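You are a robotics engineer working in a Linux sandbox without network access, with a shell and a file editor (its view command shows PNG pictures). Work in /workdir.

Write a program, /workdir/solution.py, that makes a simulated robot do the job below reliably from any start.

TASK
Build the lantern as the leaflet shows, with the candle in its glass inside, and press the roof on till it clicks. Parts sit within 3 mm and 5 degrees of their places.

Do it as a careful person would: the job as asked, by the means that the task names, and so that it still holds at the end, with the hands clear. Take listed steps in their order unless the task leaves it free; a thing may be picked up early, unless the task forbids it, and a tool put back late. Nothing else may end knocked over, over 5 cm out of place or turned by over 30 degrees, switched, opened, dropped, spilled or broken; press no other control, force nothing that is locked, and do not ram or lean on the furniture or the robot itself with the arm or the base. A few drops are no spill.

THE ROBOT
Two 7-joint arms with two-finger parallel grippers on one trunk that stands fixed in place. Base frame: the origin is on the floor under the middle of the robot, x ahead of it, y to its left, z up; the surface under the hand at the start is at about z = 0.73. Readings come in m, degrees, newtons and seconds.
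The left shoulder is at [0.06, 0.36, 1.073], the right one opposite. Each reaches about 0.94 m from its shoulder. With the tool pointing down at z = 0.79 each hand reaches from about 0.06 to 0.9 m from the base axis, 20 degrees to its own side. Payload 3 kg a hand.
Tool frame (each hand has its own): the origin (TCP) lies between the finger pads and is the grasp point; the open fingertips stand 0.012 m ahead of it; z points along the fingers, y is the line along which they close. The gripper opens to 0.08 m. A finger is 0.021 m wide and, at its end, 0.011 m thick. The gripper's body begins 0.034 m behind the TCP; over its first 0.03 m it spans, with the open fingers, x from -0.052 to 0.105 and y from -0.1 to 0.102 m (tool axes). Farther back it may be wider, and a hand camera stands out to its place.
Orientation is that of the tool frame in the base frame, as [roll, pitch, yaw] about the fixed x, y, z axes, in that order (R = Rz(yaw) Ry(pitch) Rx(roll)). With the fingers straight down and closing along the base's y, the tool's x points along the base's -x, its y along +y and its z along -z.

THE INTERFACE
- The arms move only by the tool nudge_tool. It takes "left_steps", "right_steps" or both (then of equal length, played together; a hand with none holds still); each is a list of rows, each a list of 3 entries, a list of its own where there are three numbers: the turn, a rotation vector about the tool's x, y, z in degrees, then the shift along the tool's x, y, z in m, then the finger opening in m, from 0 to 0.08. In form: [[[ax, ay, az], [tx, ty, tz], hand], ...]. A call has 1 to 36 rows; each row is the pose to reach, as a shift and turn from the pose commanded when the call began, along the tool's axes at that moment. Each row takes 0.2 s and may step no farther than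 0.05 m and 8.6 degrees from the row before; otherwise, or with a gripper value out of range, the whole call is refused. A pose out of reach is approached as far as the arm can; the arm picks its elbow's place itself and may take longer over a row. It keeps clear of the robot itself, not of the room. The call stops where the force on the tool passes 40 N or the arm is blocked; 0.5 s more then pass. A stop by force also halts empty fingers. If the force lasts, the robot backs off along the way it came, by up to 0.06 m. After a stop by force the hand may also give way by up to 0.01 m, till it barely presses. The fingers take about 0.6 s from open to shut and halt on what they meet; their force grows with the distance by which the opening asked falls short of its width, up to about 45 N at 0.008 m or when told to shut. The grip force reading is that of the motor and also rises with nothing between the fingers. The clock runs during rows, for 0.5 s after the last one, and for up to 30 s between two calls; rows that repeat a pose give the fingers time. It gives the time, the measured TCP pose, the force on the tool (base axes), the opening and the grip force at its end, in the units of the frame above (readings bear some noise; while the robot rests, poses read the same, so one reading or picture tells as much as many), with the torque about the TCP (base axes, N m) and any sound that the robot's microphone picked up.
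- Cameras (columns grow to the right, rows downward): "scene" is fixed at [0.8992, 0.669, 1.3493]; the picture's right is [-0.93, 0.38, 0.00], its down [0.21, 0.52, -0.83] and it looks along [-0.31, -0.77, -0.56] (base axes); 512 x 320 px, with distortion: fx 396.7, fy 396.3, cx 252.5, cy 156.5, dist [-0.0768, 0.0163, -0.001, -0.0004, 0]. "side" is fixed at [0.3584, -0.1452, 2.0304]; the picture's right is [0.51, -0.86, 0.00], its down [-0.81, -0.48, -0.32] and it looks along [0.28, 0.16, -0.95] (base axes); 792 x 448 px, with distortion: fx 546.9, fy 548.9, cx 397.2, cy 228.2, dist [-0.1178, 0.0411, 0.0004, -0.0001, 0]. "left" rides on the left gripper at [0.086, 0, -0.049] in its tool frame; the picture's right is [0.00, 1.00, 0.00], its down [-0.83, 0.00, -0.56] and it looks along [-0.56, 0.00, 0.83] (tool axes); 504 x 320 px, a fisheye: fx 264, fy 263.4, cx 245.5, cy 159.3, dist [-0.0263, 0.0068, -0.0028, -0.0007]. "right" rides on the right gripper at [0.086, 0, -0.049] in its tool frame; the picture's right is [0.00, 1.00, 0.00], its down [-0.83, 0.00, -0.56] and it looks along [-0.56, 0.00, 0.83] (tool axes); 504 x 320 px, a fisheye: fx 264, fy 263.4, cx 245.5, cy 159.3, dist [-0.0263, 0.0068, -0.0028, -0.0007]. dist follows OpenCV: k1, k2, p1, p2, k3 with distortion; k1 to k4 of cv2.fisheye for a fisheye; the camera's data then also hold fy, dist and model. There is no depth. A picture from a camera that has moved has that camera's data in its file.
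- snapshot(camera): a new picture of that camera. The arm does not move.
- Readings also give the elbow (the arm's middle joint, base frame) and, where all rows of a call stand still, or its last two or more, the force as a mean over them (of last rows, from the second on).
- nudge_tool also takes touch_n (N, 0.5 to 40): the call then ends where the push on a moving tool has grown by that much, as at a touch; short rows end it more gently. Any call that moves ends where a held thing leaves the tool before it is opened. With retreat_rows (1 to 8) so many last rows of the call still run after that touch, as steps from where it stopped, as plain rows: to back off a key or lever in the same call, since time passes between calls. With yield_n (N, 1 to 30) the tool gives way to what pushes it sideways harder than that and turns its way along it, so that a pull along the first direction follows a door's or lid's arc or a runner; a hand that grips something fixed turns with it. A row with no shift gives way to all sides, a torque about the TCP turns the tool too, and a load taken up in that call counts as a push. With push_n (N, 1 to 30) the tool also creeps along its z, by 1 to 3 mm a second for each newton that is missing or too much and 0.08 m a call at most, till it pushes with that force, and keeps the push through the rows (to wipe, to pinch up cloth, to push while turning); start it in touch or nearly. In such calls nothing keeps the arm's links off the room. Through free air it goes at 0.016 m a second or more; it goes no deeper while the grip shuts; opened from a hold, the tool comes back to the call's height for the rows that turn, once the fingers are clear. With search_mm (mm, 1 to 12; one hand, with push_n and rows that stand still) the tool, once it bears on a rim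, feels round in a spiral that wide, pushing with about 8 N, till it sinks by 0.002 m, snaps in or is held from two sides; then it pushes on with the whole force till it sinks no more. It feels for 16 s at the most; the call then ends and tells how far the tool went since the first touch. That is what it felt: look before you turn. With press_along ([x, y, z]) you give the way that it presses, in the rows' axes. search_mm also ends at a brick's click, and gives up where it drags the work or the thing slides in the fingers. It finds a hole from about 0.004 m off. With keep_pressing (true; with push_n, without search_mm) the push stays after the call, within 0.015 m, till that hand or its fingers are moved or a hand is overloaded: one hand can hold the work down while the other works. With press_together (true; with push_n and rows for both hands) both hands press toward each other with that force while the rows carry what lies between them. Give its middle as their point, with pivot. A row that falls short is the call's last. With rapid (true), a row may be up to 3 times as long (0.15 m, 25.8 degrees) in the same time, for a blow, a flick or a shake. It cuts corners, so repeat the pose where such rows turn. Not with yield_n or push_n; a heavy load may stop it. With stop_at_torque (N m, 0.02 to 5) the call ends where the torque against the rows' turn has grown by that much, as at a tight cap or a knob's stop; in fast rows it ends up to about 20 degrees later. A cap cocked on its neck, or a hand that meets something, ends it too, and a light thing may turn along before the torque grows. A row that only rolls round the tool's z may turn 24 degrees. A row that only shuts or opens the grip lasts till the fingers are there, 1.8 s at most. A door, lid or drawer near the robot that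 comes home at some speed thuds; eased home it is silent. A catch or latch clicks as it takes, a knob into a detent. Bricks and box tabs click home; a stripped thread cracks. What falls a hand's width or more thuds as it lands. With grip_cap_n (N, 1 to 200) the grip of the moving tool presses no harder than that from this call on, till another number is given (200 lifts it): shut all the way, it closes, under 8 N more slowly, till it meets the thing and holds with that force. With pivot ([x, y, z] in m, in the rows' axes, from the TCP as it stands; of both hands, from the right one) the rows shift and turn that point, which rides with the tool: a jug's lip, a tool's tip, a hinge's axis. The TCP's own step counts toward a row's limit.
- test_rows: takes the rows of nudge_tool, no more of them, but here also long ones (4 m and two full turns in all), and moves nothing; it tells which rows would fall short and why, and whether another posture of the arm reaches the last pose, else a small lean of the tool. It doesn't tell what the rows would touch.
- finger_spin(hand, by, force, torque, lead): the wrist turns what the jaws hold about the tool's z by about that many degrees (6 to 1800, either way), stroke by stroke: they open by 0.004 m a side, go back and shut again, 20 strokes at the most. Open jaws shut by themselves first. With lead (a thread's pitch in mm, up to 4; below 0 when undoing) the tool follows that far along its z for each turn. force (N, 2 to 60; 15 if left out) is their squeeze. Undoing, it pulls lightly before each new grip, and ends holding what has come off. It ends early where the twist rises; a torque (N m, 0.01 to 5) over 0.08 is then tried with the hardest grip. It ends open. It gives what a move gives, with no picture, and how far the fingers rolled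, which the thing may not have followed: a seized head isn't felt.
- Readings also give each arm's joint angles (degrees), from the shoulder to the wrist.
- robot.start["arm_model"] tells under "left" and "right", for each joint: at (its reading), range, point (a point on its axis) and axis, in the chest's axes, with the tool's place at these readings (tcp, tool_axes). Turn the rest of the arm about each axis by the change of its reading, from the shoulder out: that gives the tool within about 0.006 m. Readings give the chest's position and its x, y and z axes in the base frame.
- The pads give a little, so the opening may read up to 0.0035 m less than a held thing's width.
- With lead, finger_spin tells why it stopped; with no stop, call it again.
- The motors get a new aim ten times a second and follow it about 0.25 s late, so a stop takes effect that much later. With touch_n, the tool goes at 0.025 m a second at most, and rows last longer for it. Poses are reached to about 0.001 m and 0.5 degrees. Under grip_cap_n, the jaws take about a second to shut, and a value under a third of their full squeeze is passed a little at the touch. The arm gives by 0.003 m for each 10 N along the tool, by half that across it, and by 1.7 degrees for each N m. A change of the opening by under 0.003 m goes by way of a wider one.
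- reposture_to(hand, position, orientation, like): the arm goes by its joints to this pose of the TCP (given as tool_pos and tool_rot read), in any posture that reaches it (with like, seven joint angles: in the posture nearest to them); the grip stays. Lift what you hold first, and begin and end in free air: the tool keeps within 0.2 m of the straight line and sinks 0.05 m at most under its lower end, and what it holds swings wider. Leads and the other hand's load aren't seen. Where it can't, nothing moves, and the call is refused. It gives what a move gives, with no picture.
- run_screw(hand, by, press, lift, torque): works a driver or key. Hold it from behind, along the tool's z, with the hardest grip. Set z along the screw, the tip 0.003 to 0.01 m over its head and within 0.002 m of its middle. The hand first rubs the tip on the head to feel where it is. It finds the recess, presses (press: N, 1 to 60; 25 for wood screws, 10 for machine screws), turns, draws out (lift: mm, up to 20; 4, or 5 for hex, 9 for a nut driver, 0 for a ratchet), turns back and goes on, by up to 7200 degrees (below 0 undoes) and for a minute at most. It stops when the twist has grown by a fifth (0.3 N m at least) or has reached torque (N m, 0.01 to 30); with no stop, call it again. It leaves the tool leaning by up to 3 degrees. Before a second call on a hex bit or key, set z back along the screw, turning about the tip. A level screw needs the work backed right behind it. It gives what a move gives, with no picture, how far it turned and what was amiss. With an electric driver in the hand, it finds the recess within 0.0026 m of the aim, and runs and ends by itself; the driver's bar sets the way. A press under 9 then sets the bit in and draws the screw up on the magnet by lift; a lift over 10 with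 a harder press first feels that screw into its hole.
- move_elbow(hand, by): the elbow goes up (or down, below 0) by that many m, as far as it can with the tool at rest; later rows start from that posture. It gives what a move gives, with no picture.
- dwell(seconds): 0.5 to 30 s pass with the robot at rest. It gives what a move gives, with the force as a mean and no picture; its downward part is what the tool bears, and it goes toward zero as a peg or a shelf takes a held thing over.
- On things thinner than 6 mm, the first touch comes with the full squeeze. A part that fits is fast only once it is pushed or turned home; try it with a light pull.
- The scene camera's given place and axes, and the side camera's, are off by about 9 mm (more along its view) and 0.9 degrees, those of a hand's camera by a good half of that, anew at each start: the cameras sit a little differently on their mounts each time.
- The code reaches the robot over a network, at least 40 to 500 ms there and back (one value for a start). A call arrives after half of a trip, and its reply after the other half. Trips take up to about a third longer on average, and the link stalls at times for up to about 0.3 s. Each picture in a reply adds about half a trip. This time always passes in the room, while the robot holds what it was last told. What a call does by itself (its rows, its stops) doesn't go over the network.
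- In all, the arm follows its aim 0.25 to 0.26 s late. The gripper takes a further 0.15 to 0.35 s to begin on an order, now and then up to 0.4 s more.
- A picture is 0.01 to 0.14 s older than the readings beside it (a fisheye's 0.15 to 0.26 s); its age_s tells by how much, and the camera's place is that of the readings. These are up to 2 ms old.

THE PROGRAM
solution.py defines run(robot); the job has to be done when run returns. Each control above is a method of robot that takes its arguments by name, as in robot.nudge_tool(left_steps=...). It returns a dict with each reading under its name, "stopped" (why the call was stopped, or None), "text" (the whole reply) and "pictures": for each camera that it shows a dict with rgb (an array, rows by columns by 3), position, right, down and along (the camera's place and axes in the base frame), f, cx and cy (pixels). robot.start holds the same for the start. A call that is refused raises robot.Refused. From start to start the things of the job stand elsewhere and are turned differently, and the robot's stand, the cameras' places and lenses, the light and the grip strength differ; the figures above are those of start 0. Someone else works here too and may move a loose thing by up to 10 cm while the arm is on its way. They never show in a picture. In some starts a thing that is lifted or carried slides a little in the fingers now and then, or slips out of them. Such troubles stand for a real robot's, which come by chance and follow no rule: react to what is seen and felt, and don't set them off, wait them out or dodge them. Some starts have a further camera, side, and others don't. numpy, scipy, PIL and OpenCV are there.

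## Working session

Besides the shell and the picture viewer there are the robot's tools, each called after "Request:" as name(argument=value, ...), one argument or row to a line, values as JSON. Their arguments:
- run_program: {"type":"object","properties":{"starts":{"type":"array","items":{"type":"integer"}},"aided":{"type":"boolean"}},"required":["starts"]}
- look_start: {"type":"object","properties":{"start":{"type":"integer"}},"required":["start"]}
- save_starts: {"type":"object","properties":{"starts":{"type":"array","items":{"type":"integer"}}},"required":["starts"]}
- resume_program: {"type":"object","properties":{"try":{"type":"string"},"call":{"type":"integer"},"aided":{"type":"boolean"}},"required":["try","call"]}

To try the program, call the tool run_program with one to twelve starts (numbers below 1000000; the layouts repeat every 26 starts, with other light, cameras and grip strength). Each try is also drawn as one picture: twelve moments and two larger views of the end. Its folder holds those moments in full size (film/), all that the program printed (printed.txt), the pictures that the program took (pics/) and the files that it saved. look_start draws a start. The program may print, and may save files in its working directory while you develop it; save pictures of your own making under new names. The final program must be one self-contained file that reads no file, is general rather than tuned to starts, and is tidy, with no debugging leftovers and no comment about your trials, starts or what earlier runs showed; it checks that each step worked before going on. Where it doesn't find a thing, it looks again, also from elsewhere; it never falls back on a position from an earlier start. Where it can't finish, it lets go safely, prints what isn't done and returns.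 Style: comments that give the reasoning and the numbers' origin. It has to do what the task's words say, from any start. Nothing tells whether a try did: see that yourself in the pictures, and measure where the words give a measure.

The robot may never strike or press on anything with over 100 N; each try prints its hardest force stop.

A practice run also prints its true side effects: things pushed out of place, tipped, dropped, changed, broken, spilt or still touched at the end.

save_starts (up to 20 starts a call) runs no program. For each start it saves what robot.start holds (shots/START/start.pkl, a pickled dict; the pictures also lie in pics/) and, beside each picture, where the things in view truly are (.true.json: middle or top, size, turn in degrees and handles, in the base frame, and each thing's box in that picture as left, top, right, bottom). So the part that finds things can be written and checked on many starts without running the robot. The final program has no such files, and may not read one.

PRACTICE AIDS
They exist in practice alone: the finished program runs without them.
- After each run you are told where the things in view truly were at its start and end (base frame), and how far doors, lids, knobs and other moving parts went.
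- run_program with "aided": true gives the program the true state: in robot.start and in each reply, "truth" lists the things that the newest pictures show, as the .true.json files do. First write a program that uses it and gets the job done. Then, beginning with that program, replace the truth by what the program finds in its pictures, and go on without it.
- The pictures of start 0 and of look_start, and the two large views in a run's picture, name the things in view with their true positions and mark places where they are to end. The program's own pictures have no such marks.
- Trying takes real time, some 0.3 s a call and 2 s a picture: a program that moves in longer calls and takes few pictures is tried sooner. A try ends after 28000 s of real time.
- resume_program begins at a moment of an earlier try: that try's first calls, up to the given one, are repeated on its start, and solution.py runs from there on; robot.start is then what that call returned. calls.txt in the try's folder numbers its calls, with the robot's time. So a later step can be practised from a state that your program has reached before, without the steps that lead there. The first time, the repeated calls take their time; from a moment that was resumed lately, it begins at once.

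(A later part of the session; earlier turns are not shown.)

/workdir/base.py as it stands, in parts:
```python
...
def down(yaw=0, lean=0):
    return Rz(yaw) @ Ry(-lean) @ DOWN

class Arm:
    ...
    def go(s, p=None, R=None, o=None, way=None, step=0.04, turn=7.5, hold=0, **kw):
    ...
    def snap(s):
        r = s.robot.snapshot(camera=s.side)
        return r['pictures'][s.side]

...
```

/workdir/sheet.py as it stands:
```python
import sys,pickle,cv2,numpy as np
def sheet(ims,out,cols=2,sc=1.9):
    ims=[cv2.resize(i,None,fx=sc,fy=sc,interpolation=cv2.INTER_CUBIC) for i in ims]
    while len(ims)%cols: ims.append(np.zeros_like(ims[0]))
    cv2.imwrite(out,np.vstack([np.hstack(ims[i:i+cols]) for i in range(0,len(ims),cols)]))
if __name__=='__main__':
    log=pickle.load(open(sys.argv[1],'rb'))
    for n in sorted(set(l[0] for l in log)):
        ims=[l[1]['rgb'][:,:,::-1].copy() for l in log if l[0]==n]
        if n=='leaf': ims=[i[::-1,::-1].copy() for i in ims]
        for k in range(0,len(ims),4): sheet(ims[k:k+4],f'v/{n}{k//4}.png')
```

Request:
run_program(
  starts=[0],
  aided=true,
)

```text
start 0: the program ran to its end; ended at 66 s after 57 calls; force stops 0; side effects: none; picture: runs/004_start0/film.png
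truly, at the start (base frame, m): amber votive glass middle [0.796, 0.071, 0.759], turned -148.0 degrees; striped votive candle middle [0.611, -0.236, 0.77], turned 78.0 degrees; lantern pane middle [0.715, 0.267, 0.783], turned 0.0 degrees; lantern pane middle [0.715, 0.167, 0.783], turned 0.0 degrees; lantern pane middle [0.715, 0.217, 0.783], turned 0.0 degrees; lantern pane middle [0.715, 0.117, 0.783], turned 0.0 degrees; lantern roof middle [0.827, -0.123, 0.77], turned -173.0 degrees; lantern frame middle [0.68, -0.02, 0.79], turned -90.0 degrees; lantern board middle [0.735, -0.02, 0.743], turned -90.0 degrees
truly, at the end (base frame, m): amber votive glass middle [0.796, 0.071, 0.759], turned -148.0 degrees; striped votive candle middle [0.611, -0.236, 0.77], turned 78.0 degrees; lantern pane middle [0.715, 0.267, 0.783], turned 0.0 degrees; lantern pane middle [0.715, 0.167, 0.783], turned 0.0 degrees; lantern pane middle [0.715, 0.217, 0.783], turned 0.0 degrees; lantern pane middle [0.715, 0.117, 0.783], turned 0.0 degrees; lantern roof middle [0.827, -0.123, 0.77], turned -173.0 degrees; lantern frame middle [0.68, -0.02, 0.79], turned -90.0 degrees; lantern board middle [0.735, -0.02, 0.743], turned -90.0 degrees; lantern leaflet middle [1.028, -0.05, 0.863], turned -91.0 degrees
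2, -32.6, -56.0, 139.7, -30.1, 63.2, 18.7] STOP None pics []
left t 47.5 cmd [0.715 0.117 0.95 ] err mm [ 0.9 -0.1  2.1] deg [ 0.1  0.1 -0. ] F [0.  0.7 0.5] T [-0.03, -0.01, 0.01] w 0.0801 gf 0.0 J [14.1, 33.6, 7.7, 88.5, -5.1, 58.5, 23.3] STOP None pics []
left t 48.8 cmd [0.715 0.117 0.86 ] err mm [-1.3  1.2  2.5] deg [-0. -0.  0.] F [0.1 0.2 1. ] T [0.01, -0.01, 0.01] w 0.0801 gf 0.1 J [14.5, 40.3, 6.9, 91.3, -5.9, 48.7, 23.7] STOP None pics []
left t 52.1 cmd [0.715 0.267 0.88 ] err mm [ 0.9 -0.4  0.2] deg [0.1 0.1 0. ] F [-0.3 -0.3  0.3] T [0.0, -0.01, -0.01] w 0.0801 gf 0.1 J [-11.4, 35.1, 22.0, 100.6, -17.0, 47.7, -71.5] STOP None pics []
left t 54.3 cmd [0.715 0.267 0.86 ] err mm [ 0.4 -0.3 -0.5] deg [-0.21  0.07 -0.  ] F [ 0.2  0.  -0.2] T [-0.01, -0.01, 0.02] w 0.0801 gf 0.0 J [-3.9, 35.7, 13.3, 101.0, -10.7, 44.7, -30.4] STOP None pics []
left t 56.9 cmd [0.796 0.071 0.88 ] err mm [-0.1  1.5 -0.3] deg [0.1 0.1 0.1] F [ 0.4 -0.7  1. ] T [-0.02, 0.03, 0.0] w 0.0801 gf 0.1 J [18.5, 60.8, 5.5, 51.6, -5.2, 68.0, 23.2] STOP None pics []
RESYNC [-6.   1.8 -0.4] ['t: 58.4', 'left hand out of reach, approached as far as the arm can: row 1 (row 1: the arm is stretched; short by 0.006 m and 0.0 degrees)', "left joints allow a turn about the tool's z of: [230.0, -100.0]"]
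left t 58.4 cmd [0.814  0.0728 0.8796] err mm [0. 0. 0.] deg [0. 0. 0.] F [0.  0.1 0.3] T [-0.02, 0.02, -0.01] w 0.0801 gf 0.0 J [19.3, 72.7, 5.1, 29.7, -5.0, 77.8, 21.9] STOP None pics []
left t 60.3 cmd [0.9  0.09 0.96] err mm [ 0.3 -1.9  0.3] deg [-0.25  0.2   0.03] F [-0.1 -0.1 -0.2] T [0.05, 0.0, -0.01] w 0.0801 gf 0.1 J [20.9, 58.7, -3.6, 55.2, -14.5, 33.9, 29.8] STOP None pics []
RESYNC [-1.1 25.2  1.3] ['t: 62.0', 'left hand out of reach, approached as far as the arm can: row 3 (row 3: the arm is stretched; short by 0.026 m and 0.0 degrees)', "left joints allow a turn about the tool's z of: [240.0, -90.0]"]
left t 62.0 cmd [0.8989 0.0252 0.9613] err mm [0. 0. 0.] deg [0. 0. 0.] F [-0.7  0.9  0. ] T [0.0, 0.01, -0.03] w 0.0801 gf 0.1 J [24.9, 74.1, -4.6, 27.0, -12.9, 47.4, 31.1] STOP None pics []
left t 63.9 cmd [0.9  0.09 0.87] err mm [1.6 0.  1.7] deg [-0.08 -0.    0.04] F [ 0.   0.2 -0.9] T [-0.01, 0.01, 0.02] w 0.0801 gf 0.0 J [23.9, 68.1, -10.1, 52.2, -7.4, 27.5, 28.5] STOP None pics []
left t 66.2 cmd [0.7 0.2 1. ] err mm [-0.7 -1.4 -1.3] deg [ 0.1 -0.4  0.1] F [-0.4 -0.5  0.2] T [0.02, 0.0, -0.01] w 0.0801 gf 0.0 J [15.9, 22.8, -2.0, 98.3, 0.7, 58.6, 13.8] STOP None pics []
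```

```bash
cd /workdir; python3 sheet.py runs/004_start0/log.pkl; ls v; grep -n RESYNC runs/004_start0/printed.txt | cut -c1-250
```

```text
all_left_0.png
all_left_1.png
all_left_2.png
all_right_0.png
all_right_1.png
all_right_2.png
all_scene_0.png
all_scene_1.png
all_scene_2.png
all_side_0.png
all_side_1.png
all_side_2.png
candle0.png
frame0.png
frame1.png
glass0.png
leaf0.png
leaf1.png
pane0.png
roof0.png
27:RESYNC [-6.   1.8 -0.4] ['t: 58.4', 'left hand out of reach, approached as far as the arm can: row 1 (row 1: the arm is stretched; short by 0.006 m and 0.0 degrees)', "left joints allow a turn about the tool's z of: [230.0, -100.0]"]
30:RESYNC [-1.1 25.2  1.3] ['t: 62.0', 'left hand out of reach, approached as far as the arm can: row 3 (row 3: the arm is stretched; short by 0.026 m and 0.0 degrees)', "left joints allow a turn about the tool's z of: [240.0, -90.0]"]
```

View /workdir/v/leaf0.png

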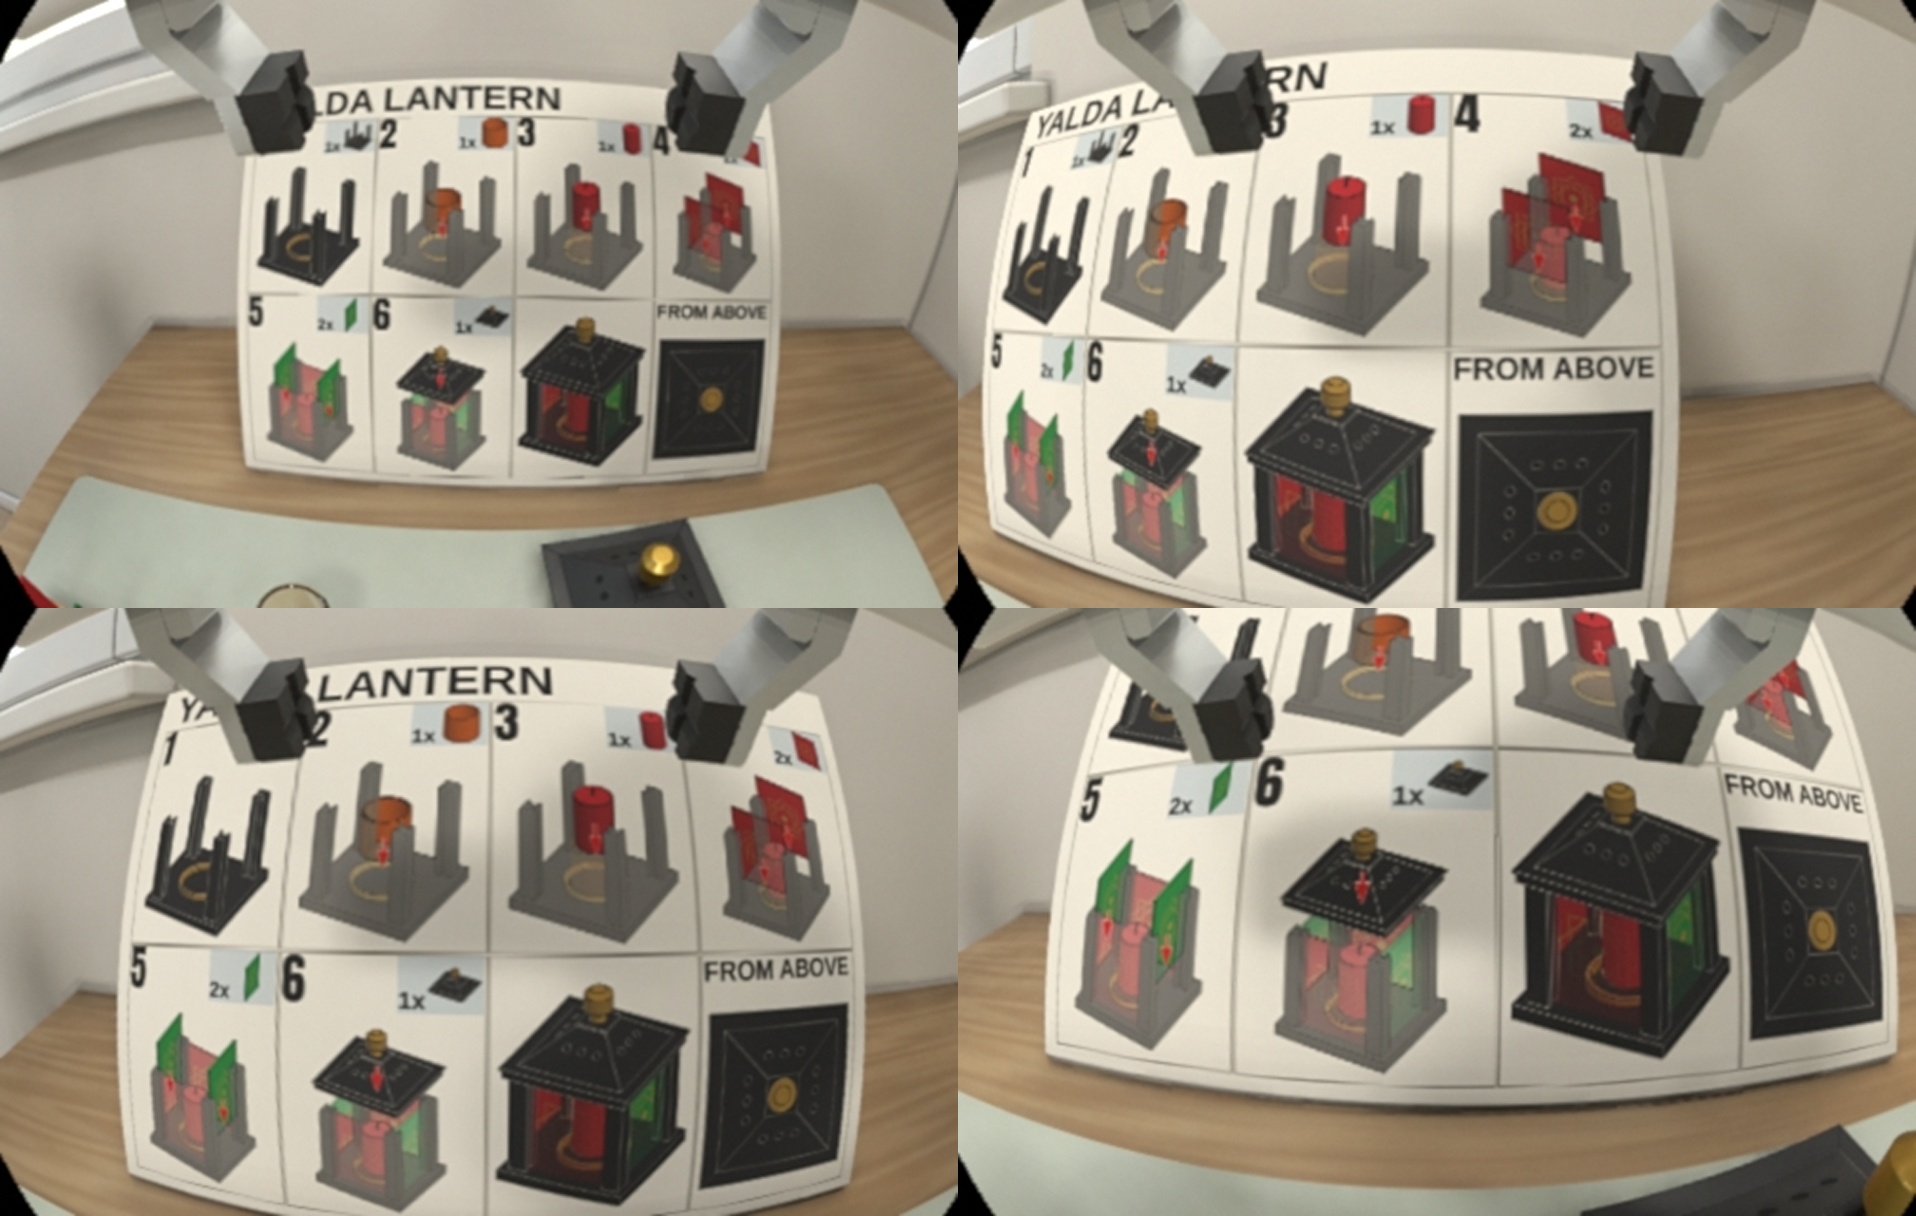

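View /workdir/v/leaf1.png

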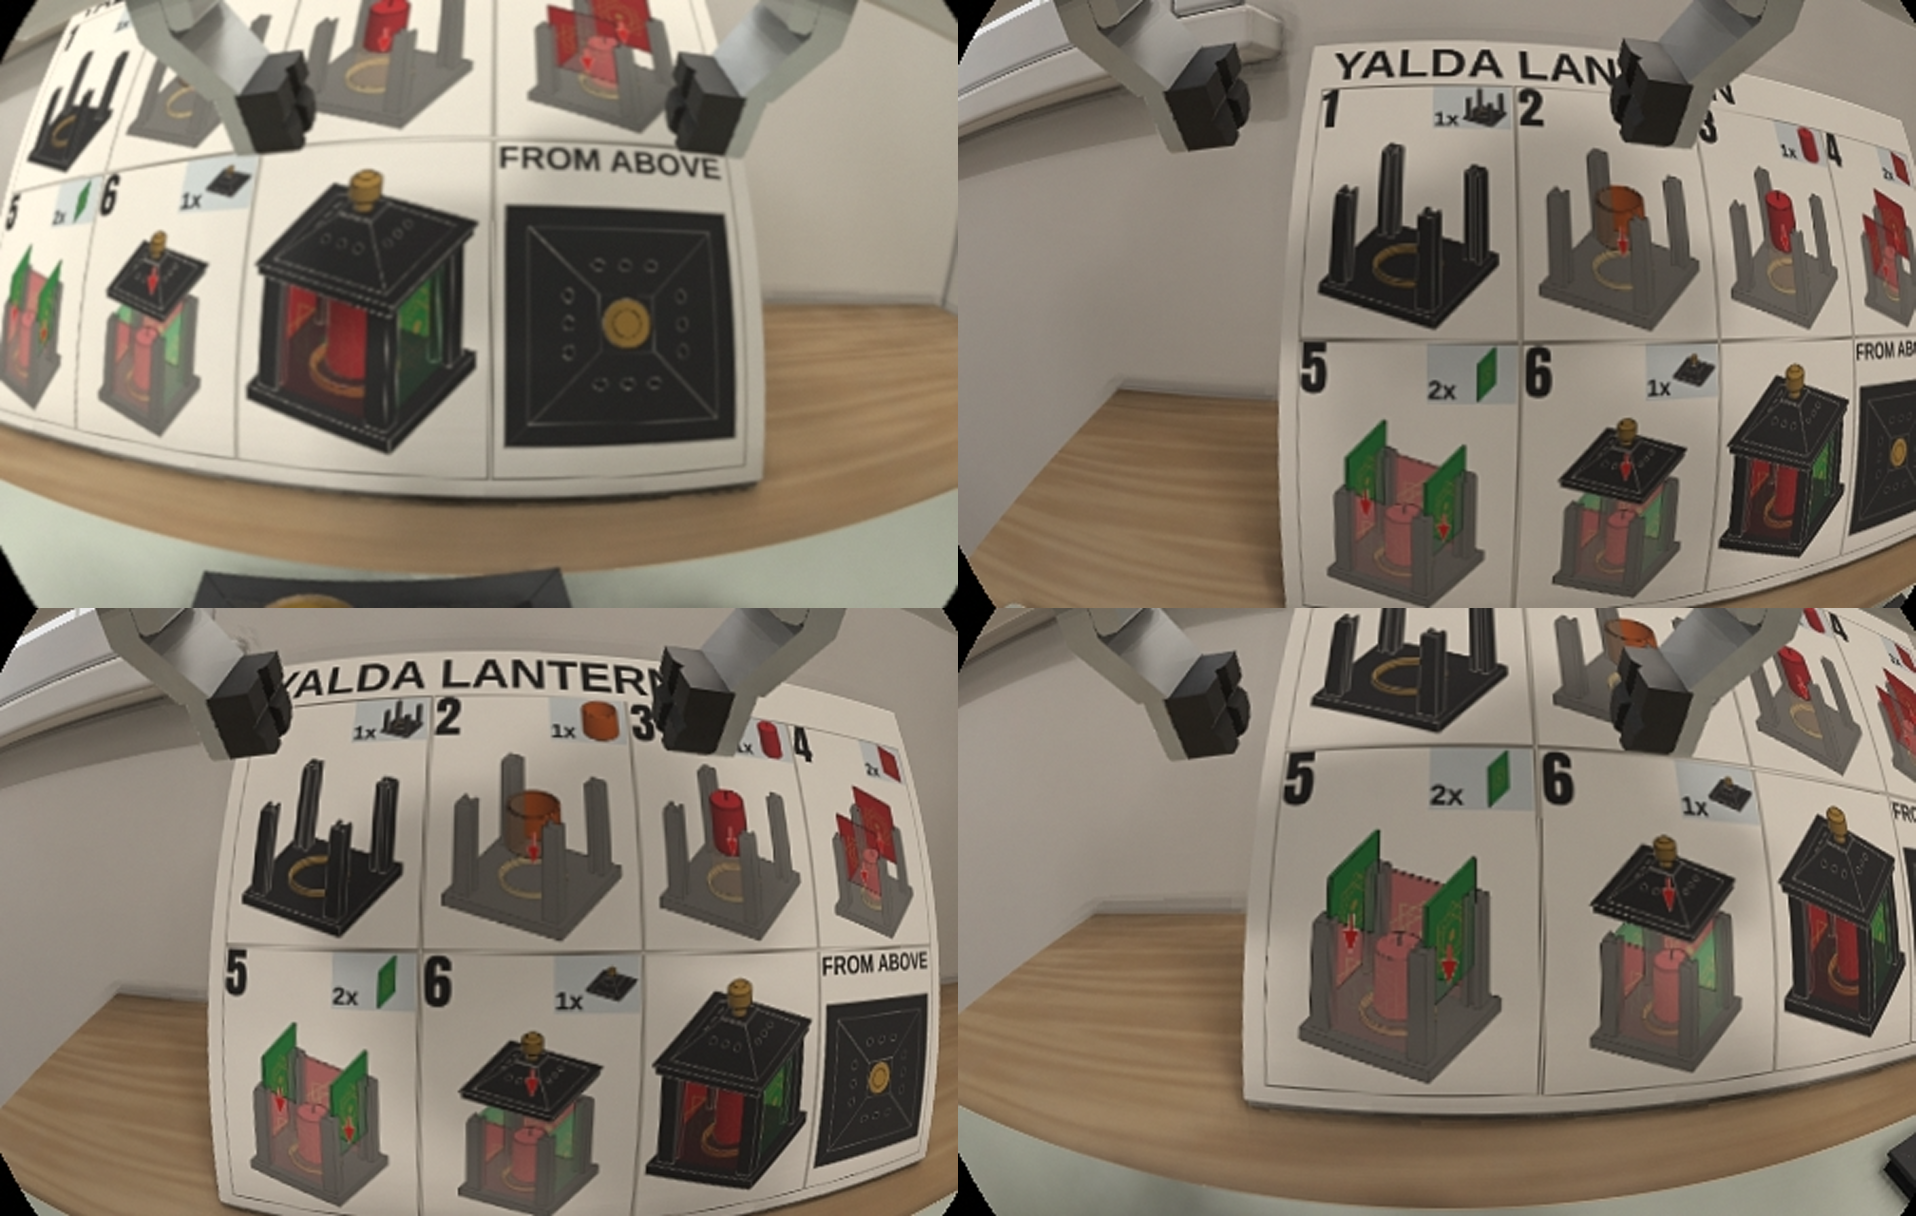

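View /workdir/v/frame0.png

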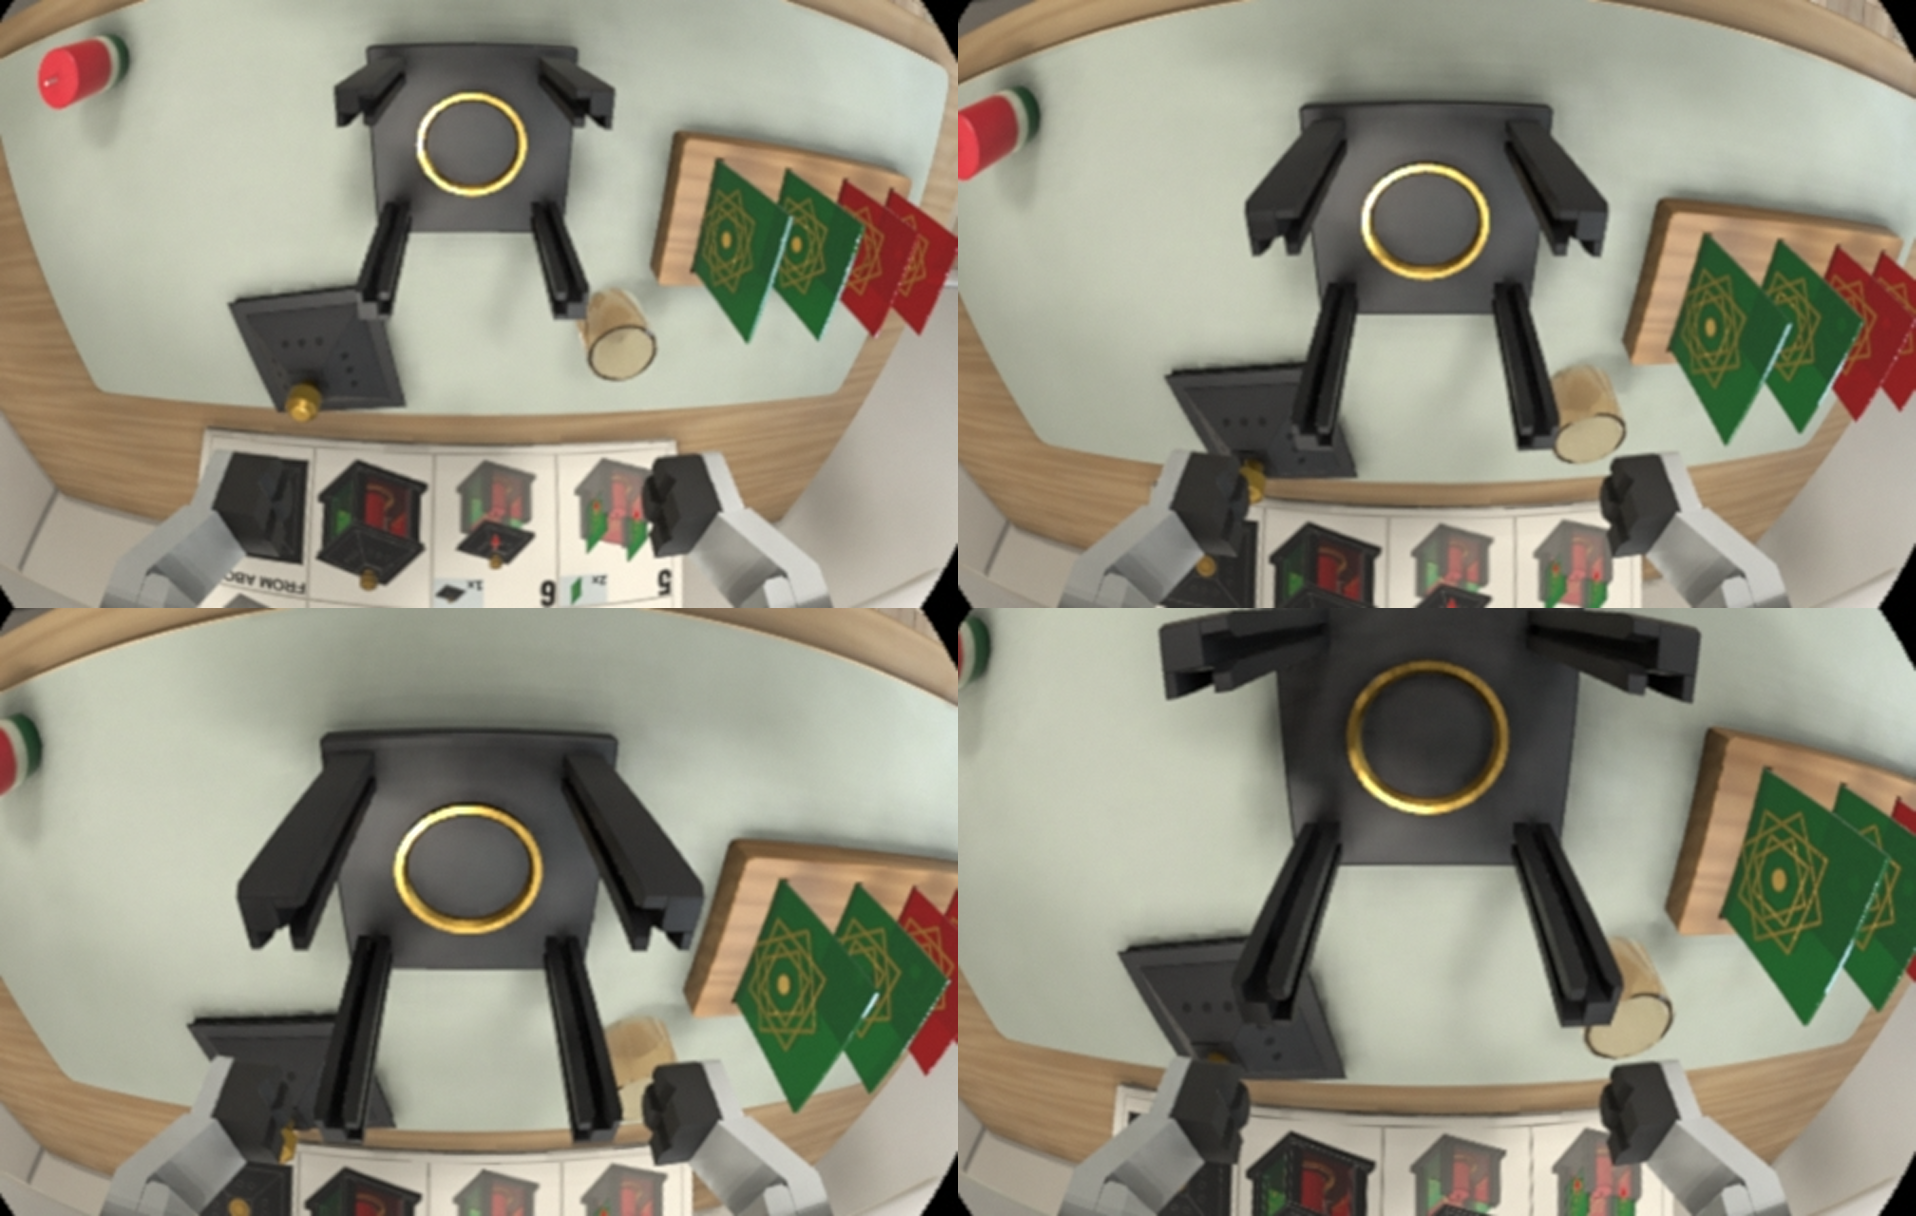

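View /workdir/v/frame1.png

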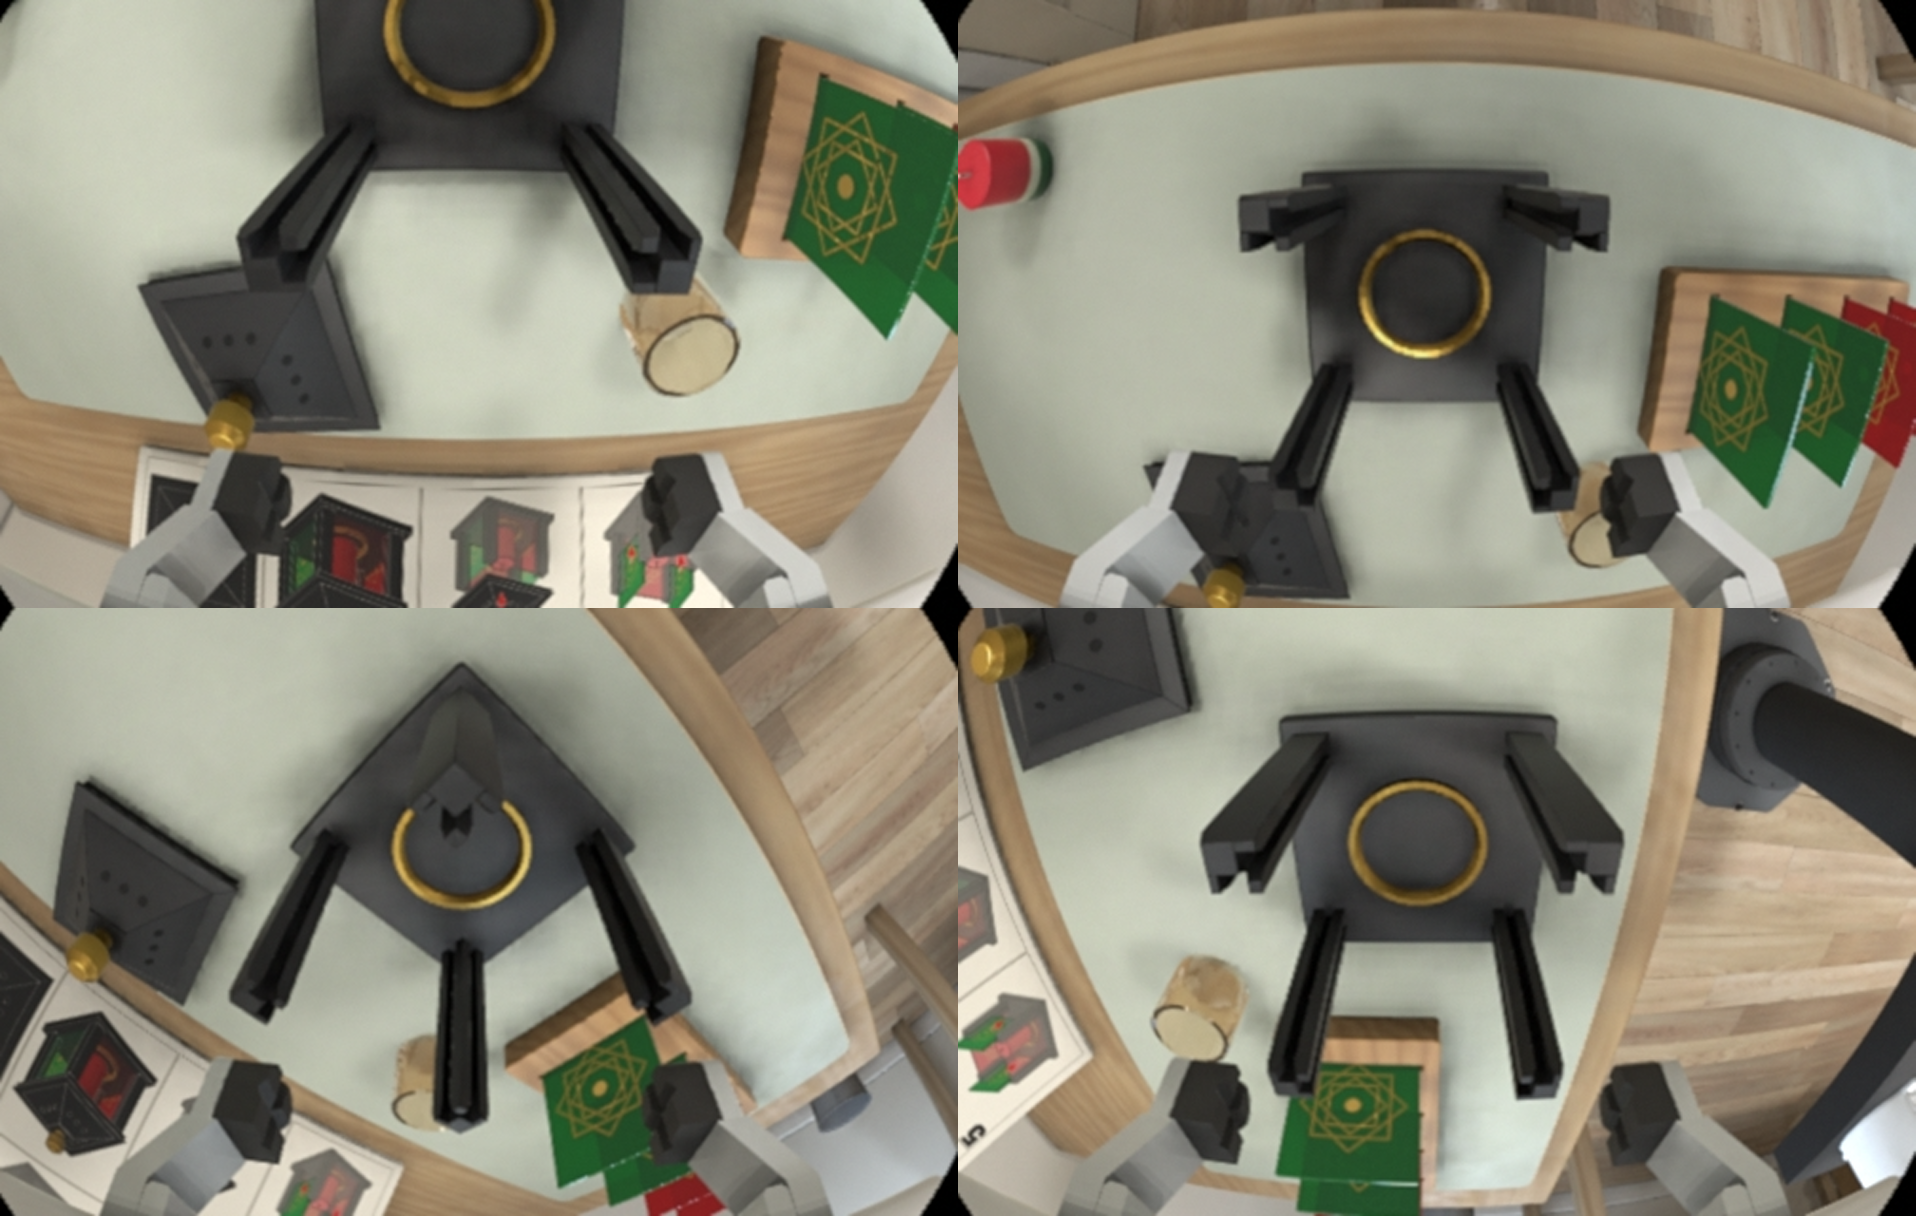

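View /workdir/v/roof0.png

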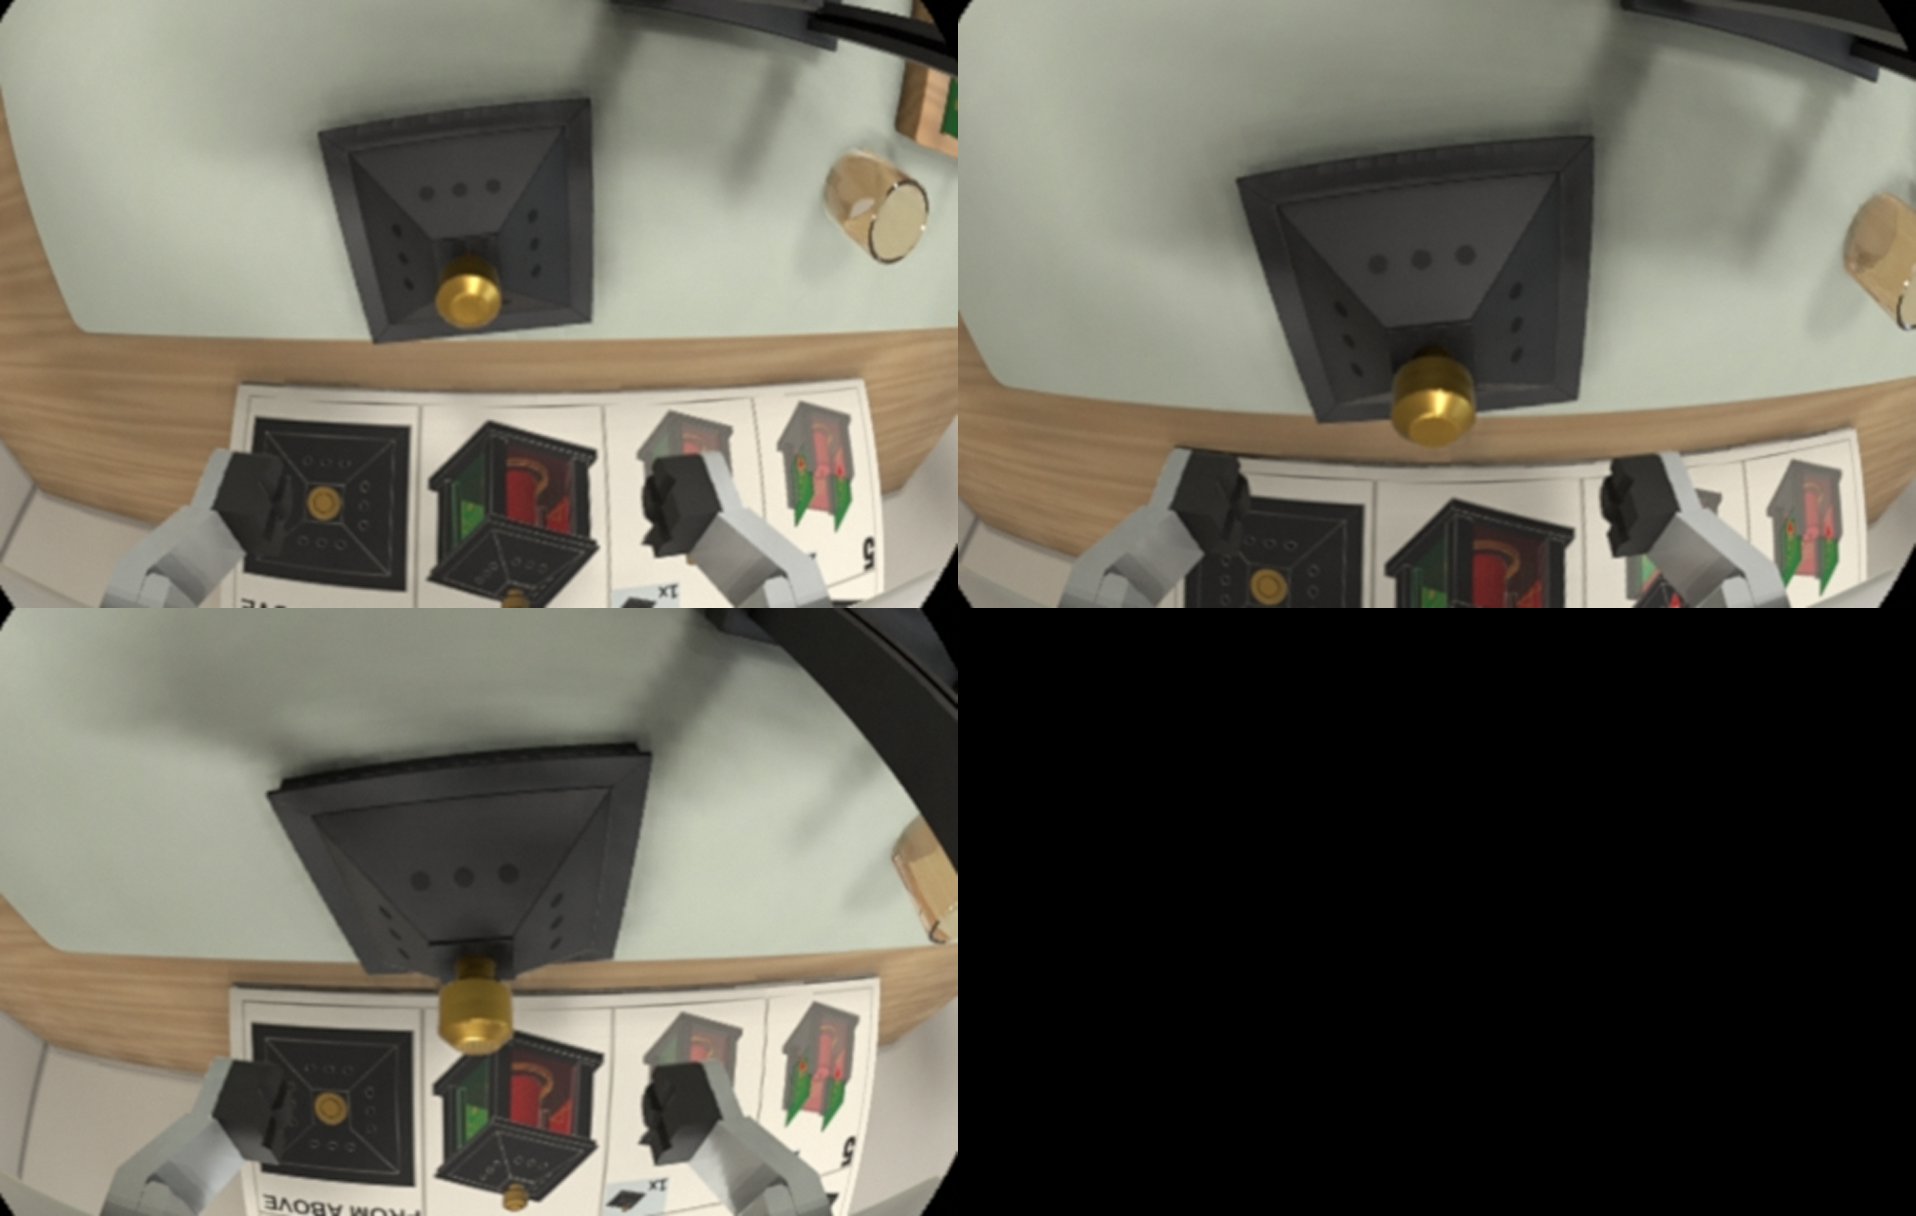

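```bash
cd /workdir; python3 - <<'E'
import pickle
from sheet import *
log=pickle.load(open('runs/004_start0/log.pkl','rb'))
ims=[l[1]['rgb'][:,:,::-1].copy() for l in log if l[0] in('pane','glass','candle')]
sheet(ims[:2]+ims[2:6],'v/a.png',cols=3,sc=1.3)
E
```

```text
(no output)
```

View /workdir/v/a.png

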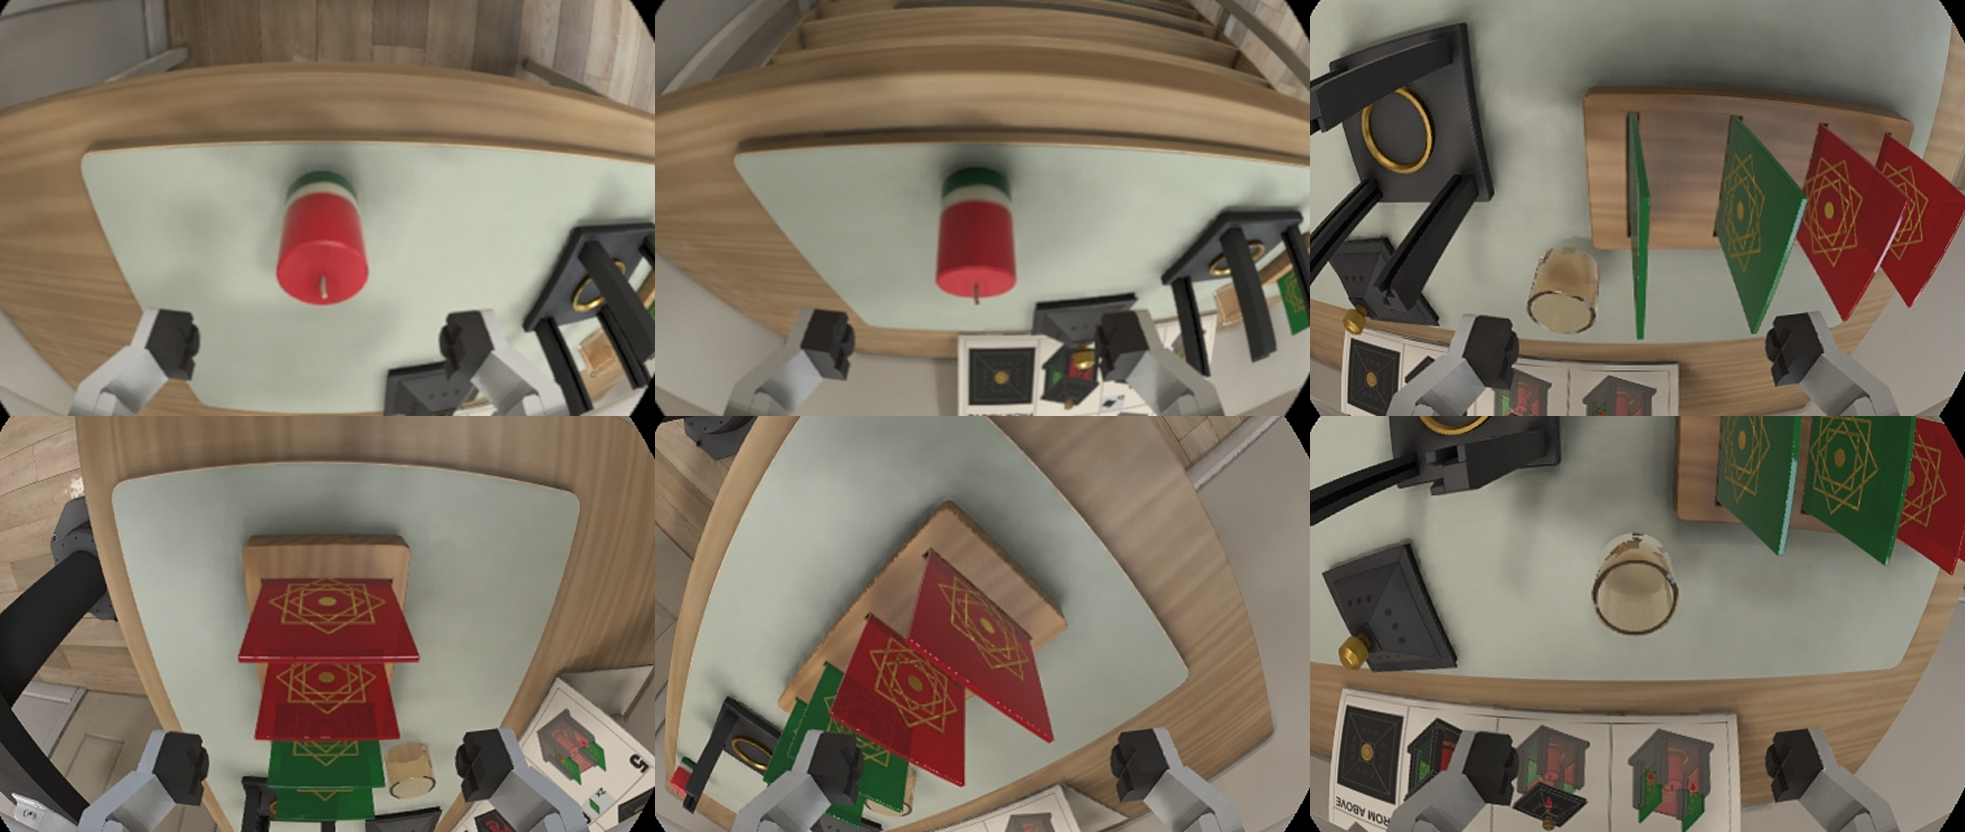

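```bash
cd /workdir; cat base.py > solution.py; cat >> solution.py <<'E'

def run(robot):
    R = Arm(robot, 'right'); L = Arm(robot, 'left')
    log = []
    def shot(a, name):
        p = a.snap(); log.append((name, p, a.mp.copy(), a.mR.copy()))
    # hand seen by other hand
    R.go([0.55, -0.12, 1.0], down(0, 0))
    L.go([0.55, 0.09, 1.03], down(-90, 50)); shot(L, 'hand')
    R.go([0.55, -0.10, 1.0], down(-90, 0)); shot(L, 'hand')
    R.go([0.55, -0.10, 1.0], down(-90, 0), 0.044); shot(L, 'hand')
    R.go([0.55, -0.14, 1.0], down(90, 0), 0.0, hold=3); shot(L, 'hand')
    R.go([0.55, -0.14, 1.0], down(0, 0), 0.08)
    R.go([0.5, -0.4, 1.05], down(0, 0))
    L.go([0.6, 0.09, 1.0], down(0, 0))
    c = np.array([0.68, -0.02, 0.841])
    cam = np.array([0.086, 0, -0.049])
    for (dx, dy, dz, yaw, lean) in [(0.04-0.03, 0.04, 0.06, 0, 10), (0.04-0.01, 0.04, 0.06, 0, 10), (0.04-0.04, 0.04, 0.035, 0, 25), (-0.04-0.0, 0.04, 0.075, 0, 0), (-0.04-0.04, 0.04, 0.035, 0, 25), (0.04-0.03, 0.04-0.03, 0.04, 45, 20), (-0.04, 0.04+0.04, 0.035, -90, 25)]:
        Rr = down(yaw, lean); p = c+[dx, dy, dz]-Rr@cam
        if p[2] < 0.86: p[2] = 0.86
        L.go(p, Rr); shot(L, 'post')
    L.go([0.68, 0.0, 0.9], down(0, 0))
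    print('small moves')
    for i in range(3): L.go([0.68, 0.0, 0.9])
    L.go([0.68, 0.0, 0.9], hold=5)
    for i in range(1, 7): L.go([0.68+0.0005*i, 0.0, 0.9])
    for i in range(1, 7): L.go([0.683, 0.0005*i, 0.9])
    for i in range(1, 7): L.go([0.683, 0.003, 0.9-0.003*i])
    for i in range(3):
        L.go([0.70, 0.05, 0.95]); L.go([0.68, 0.0, 0.9])
    pickle.dump(log, open('log.pkl', 'wb'))
E
```

```text
(no output)
```

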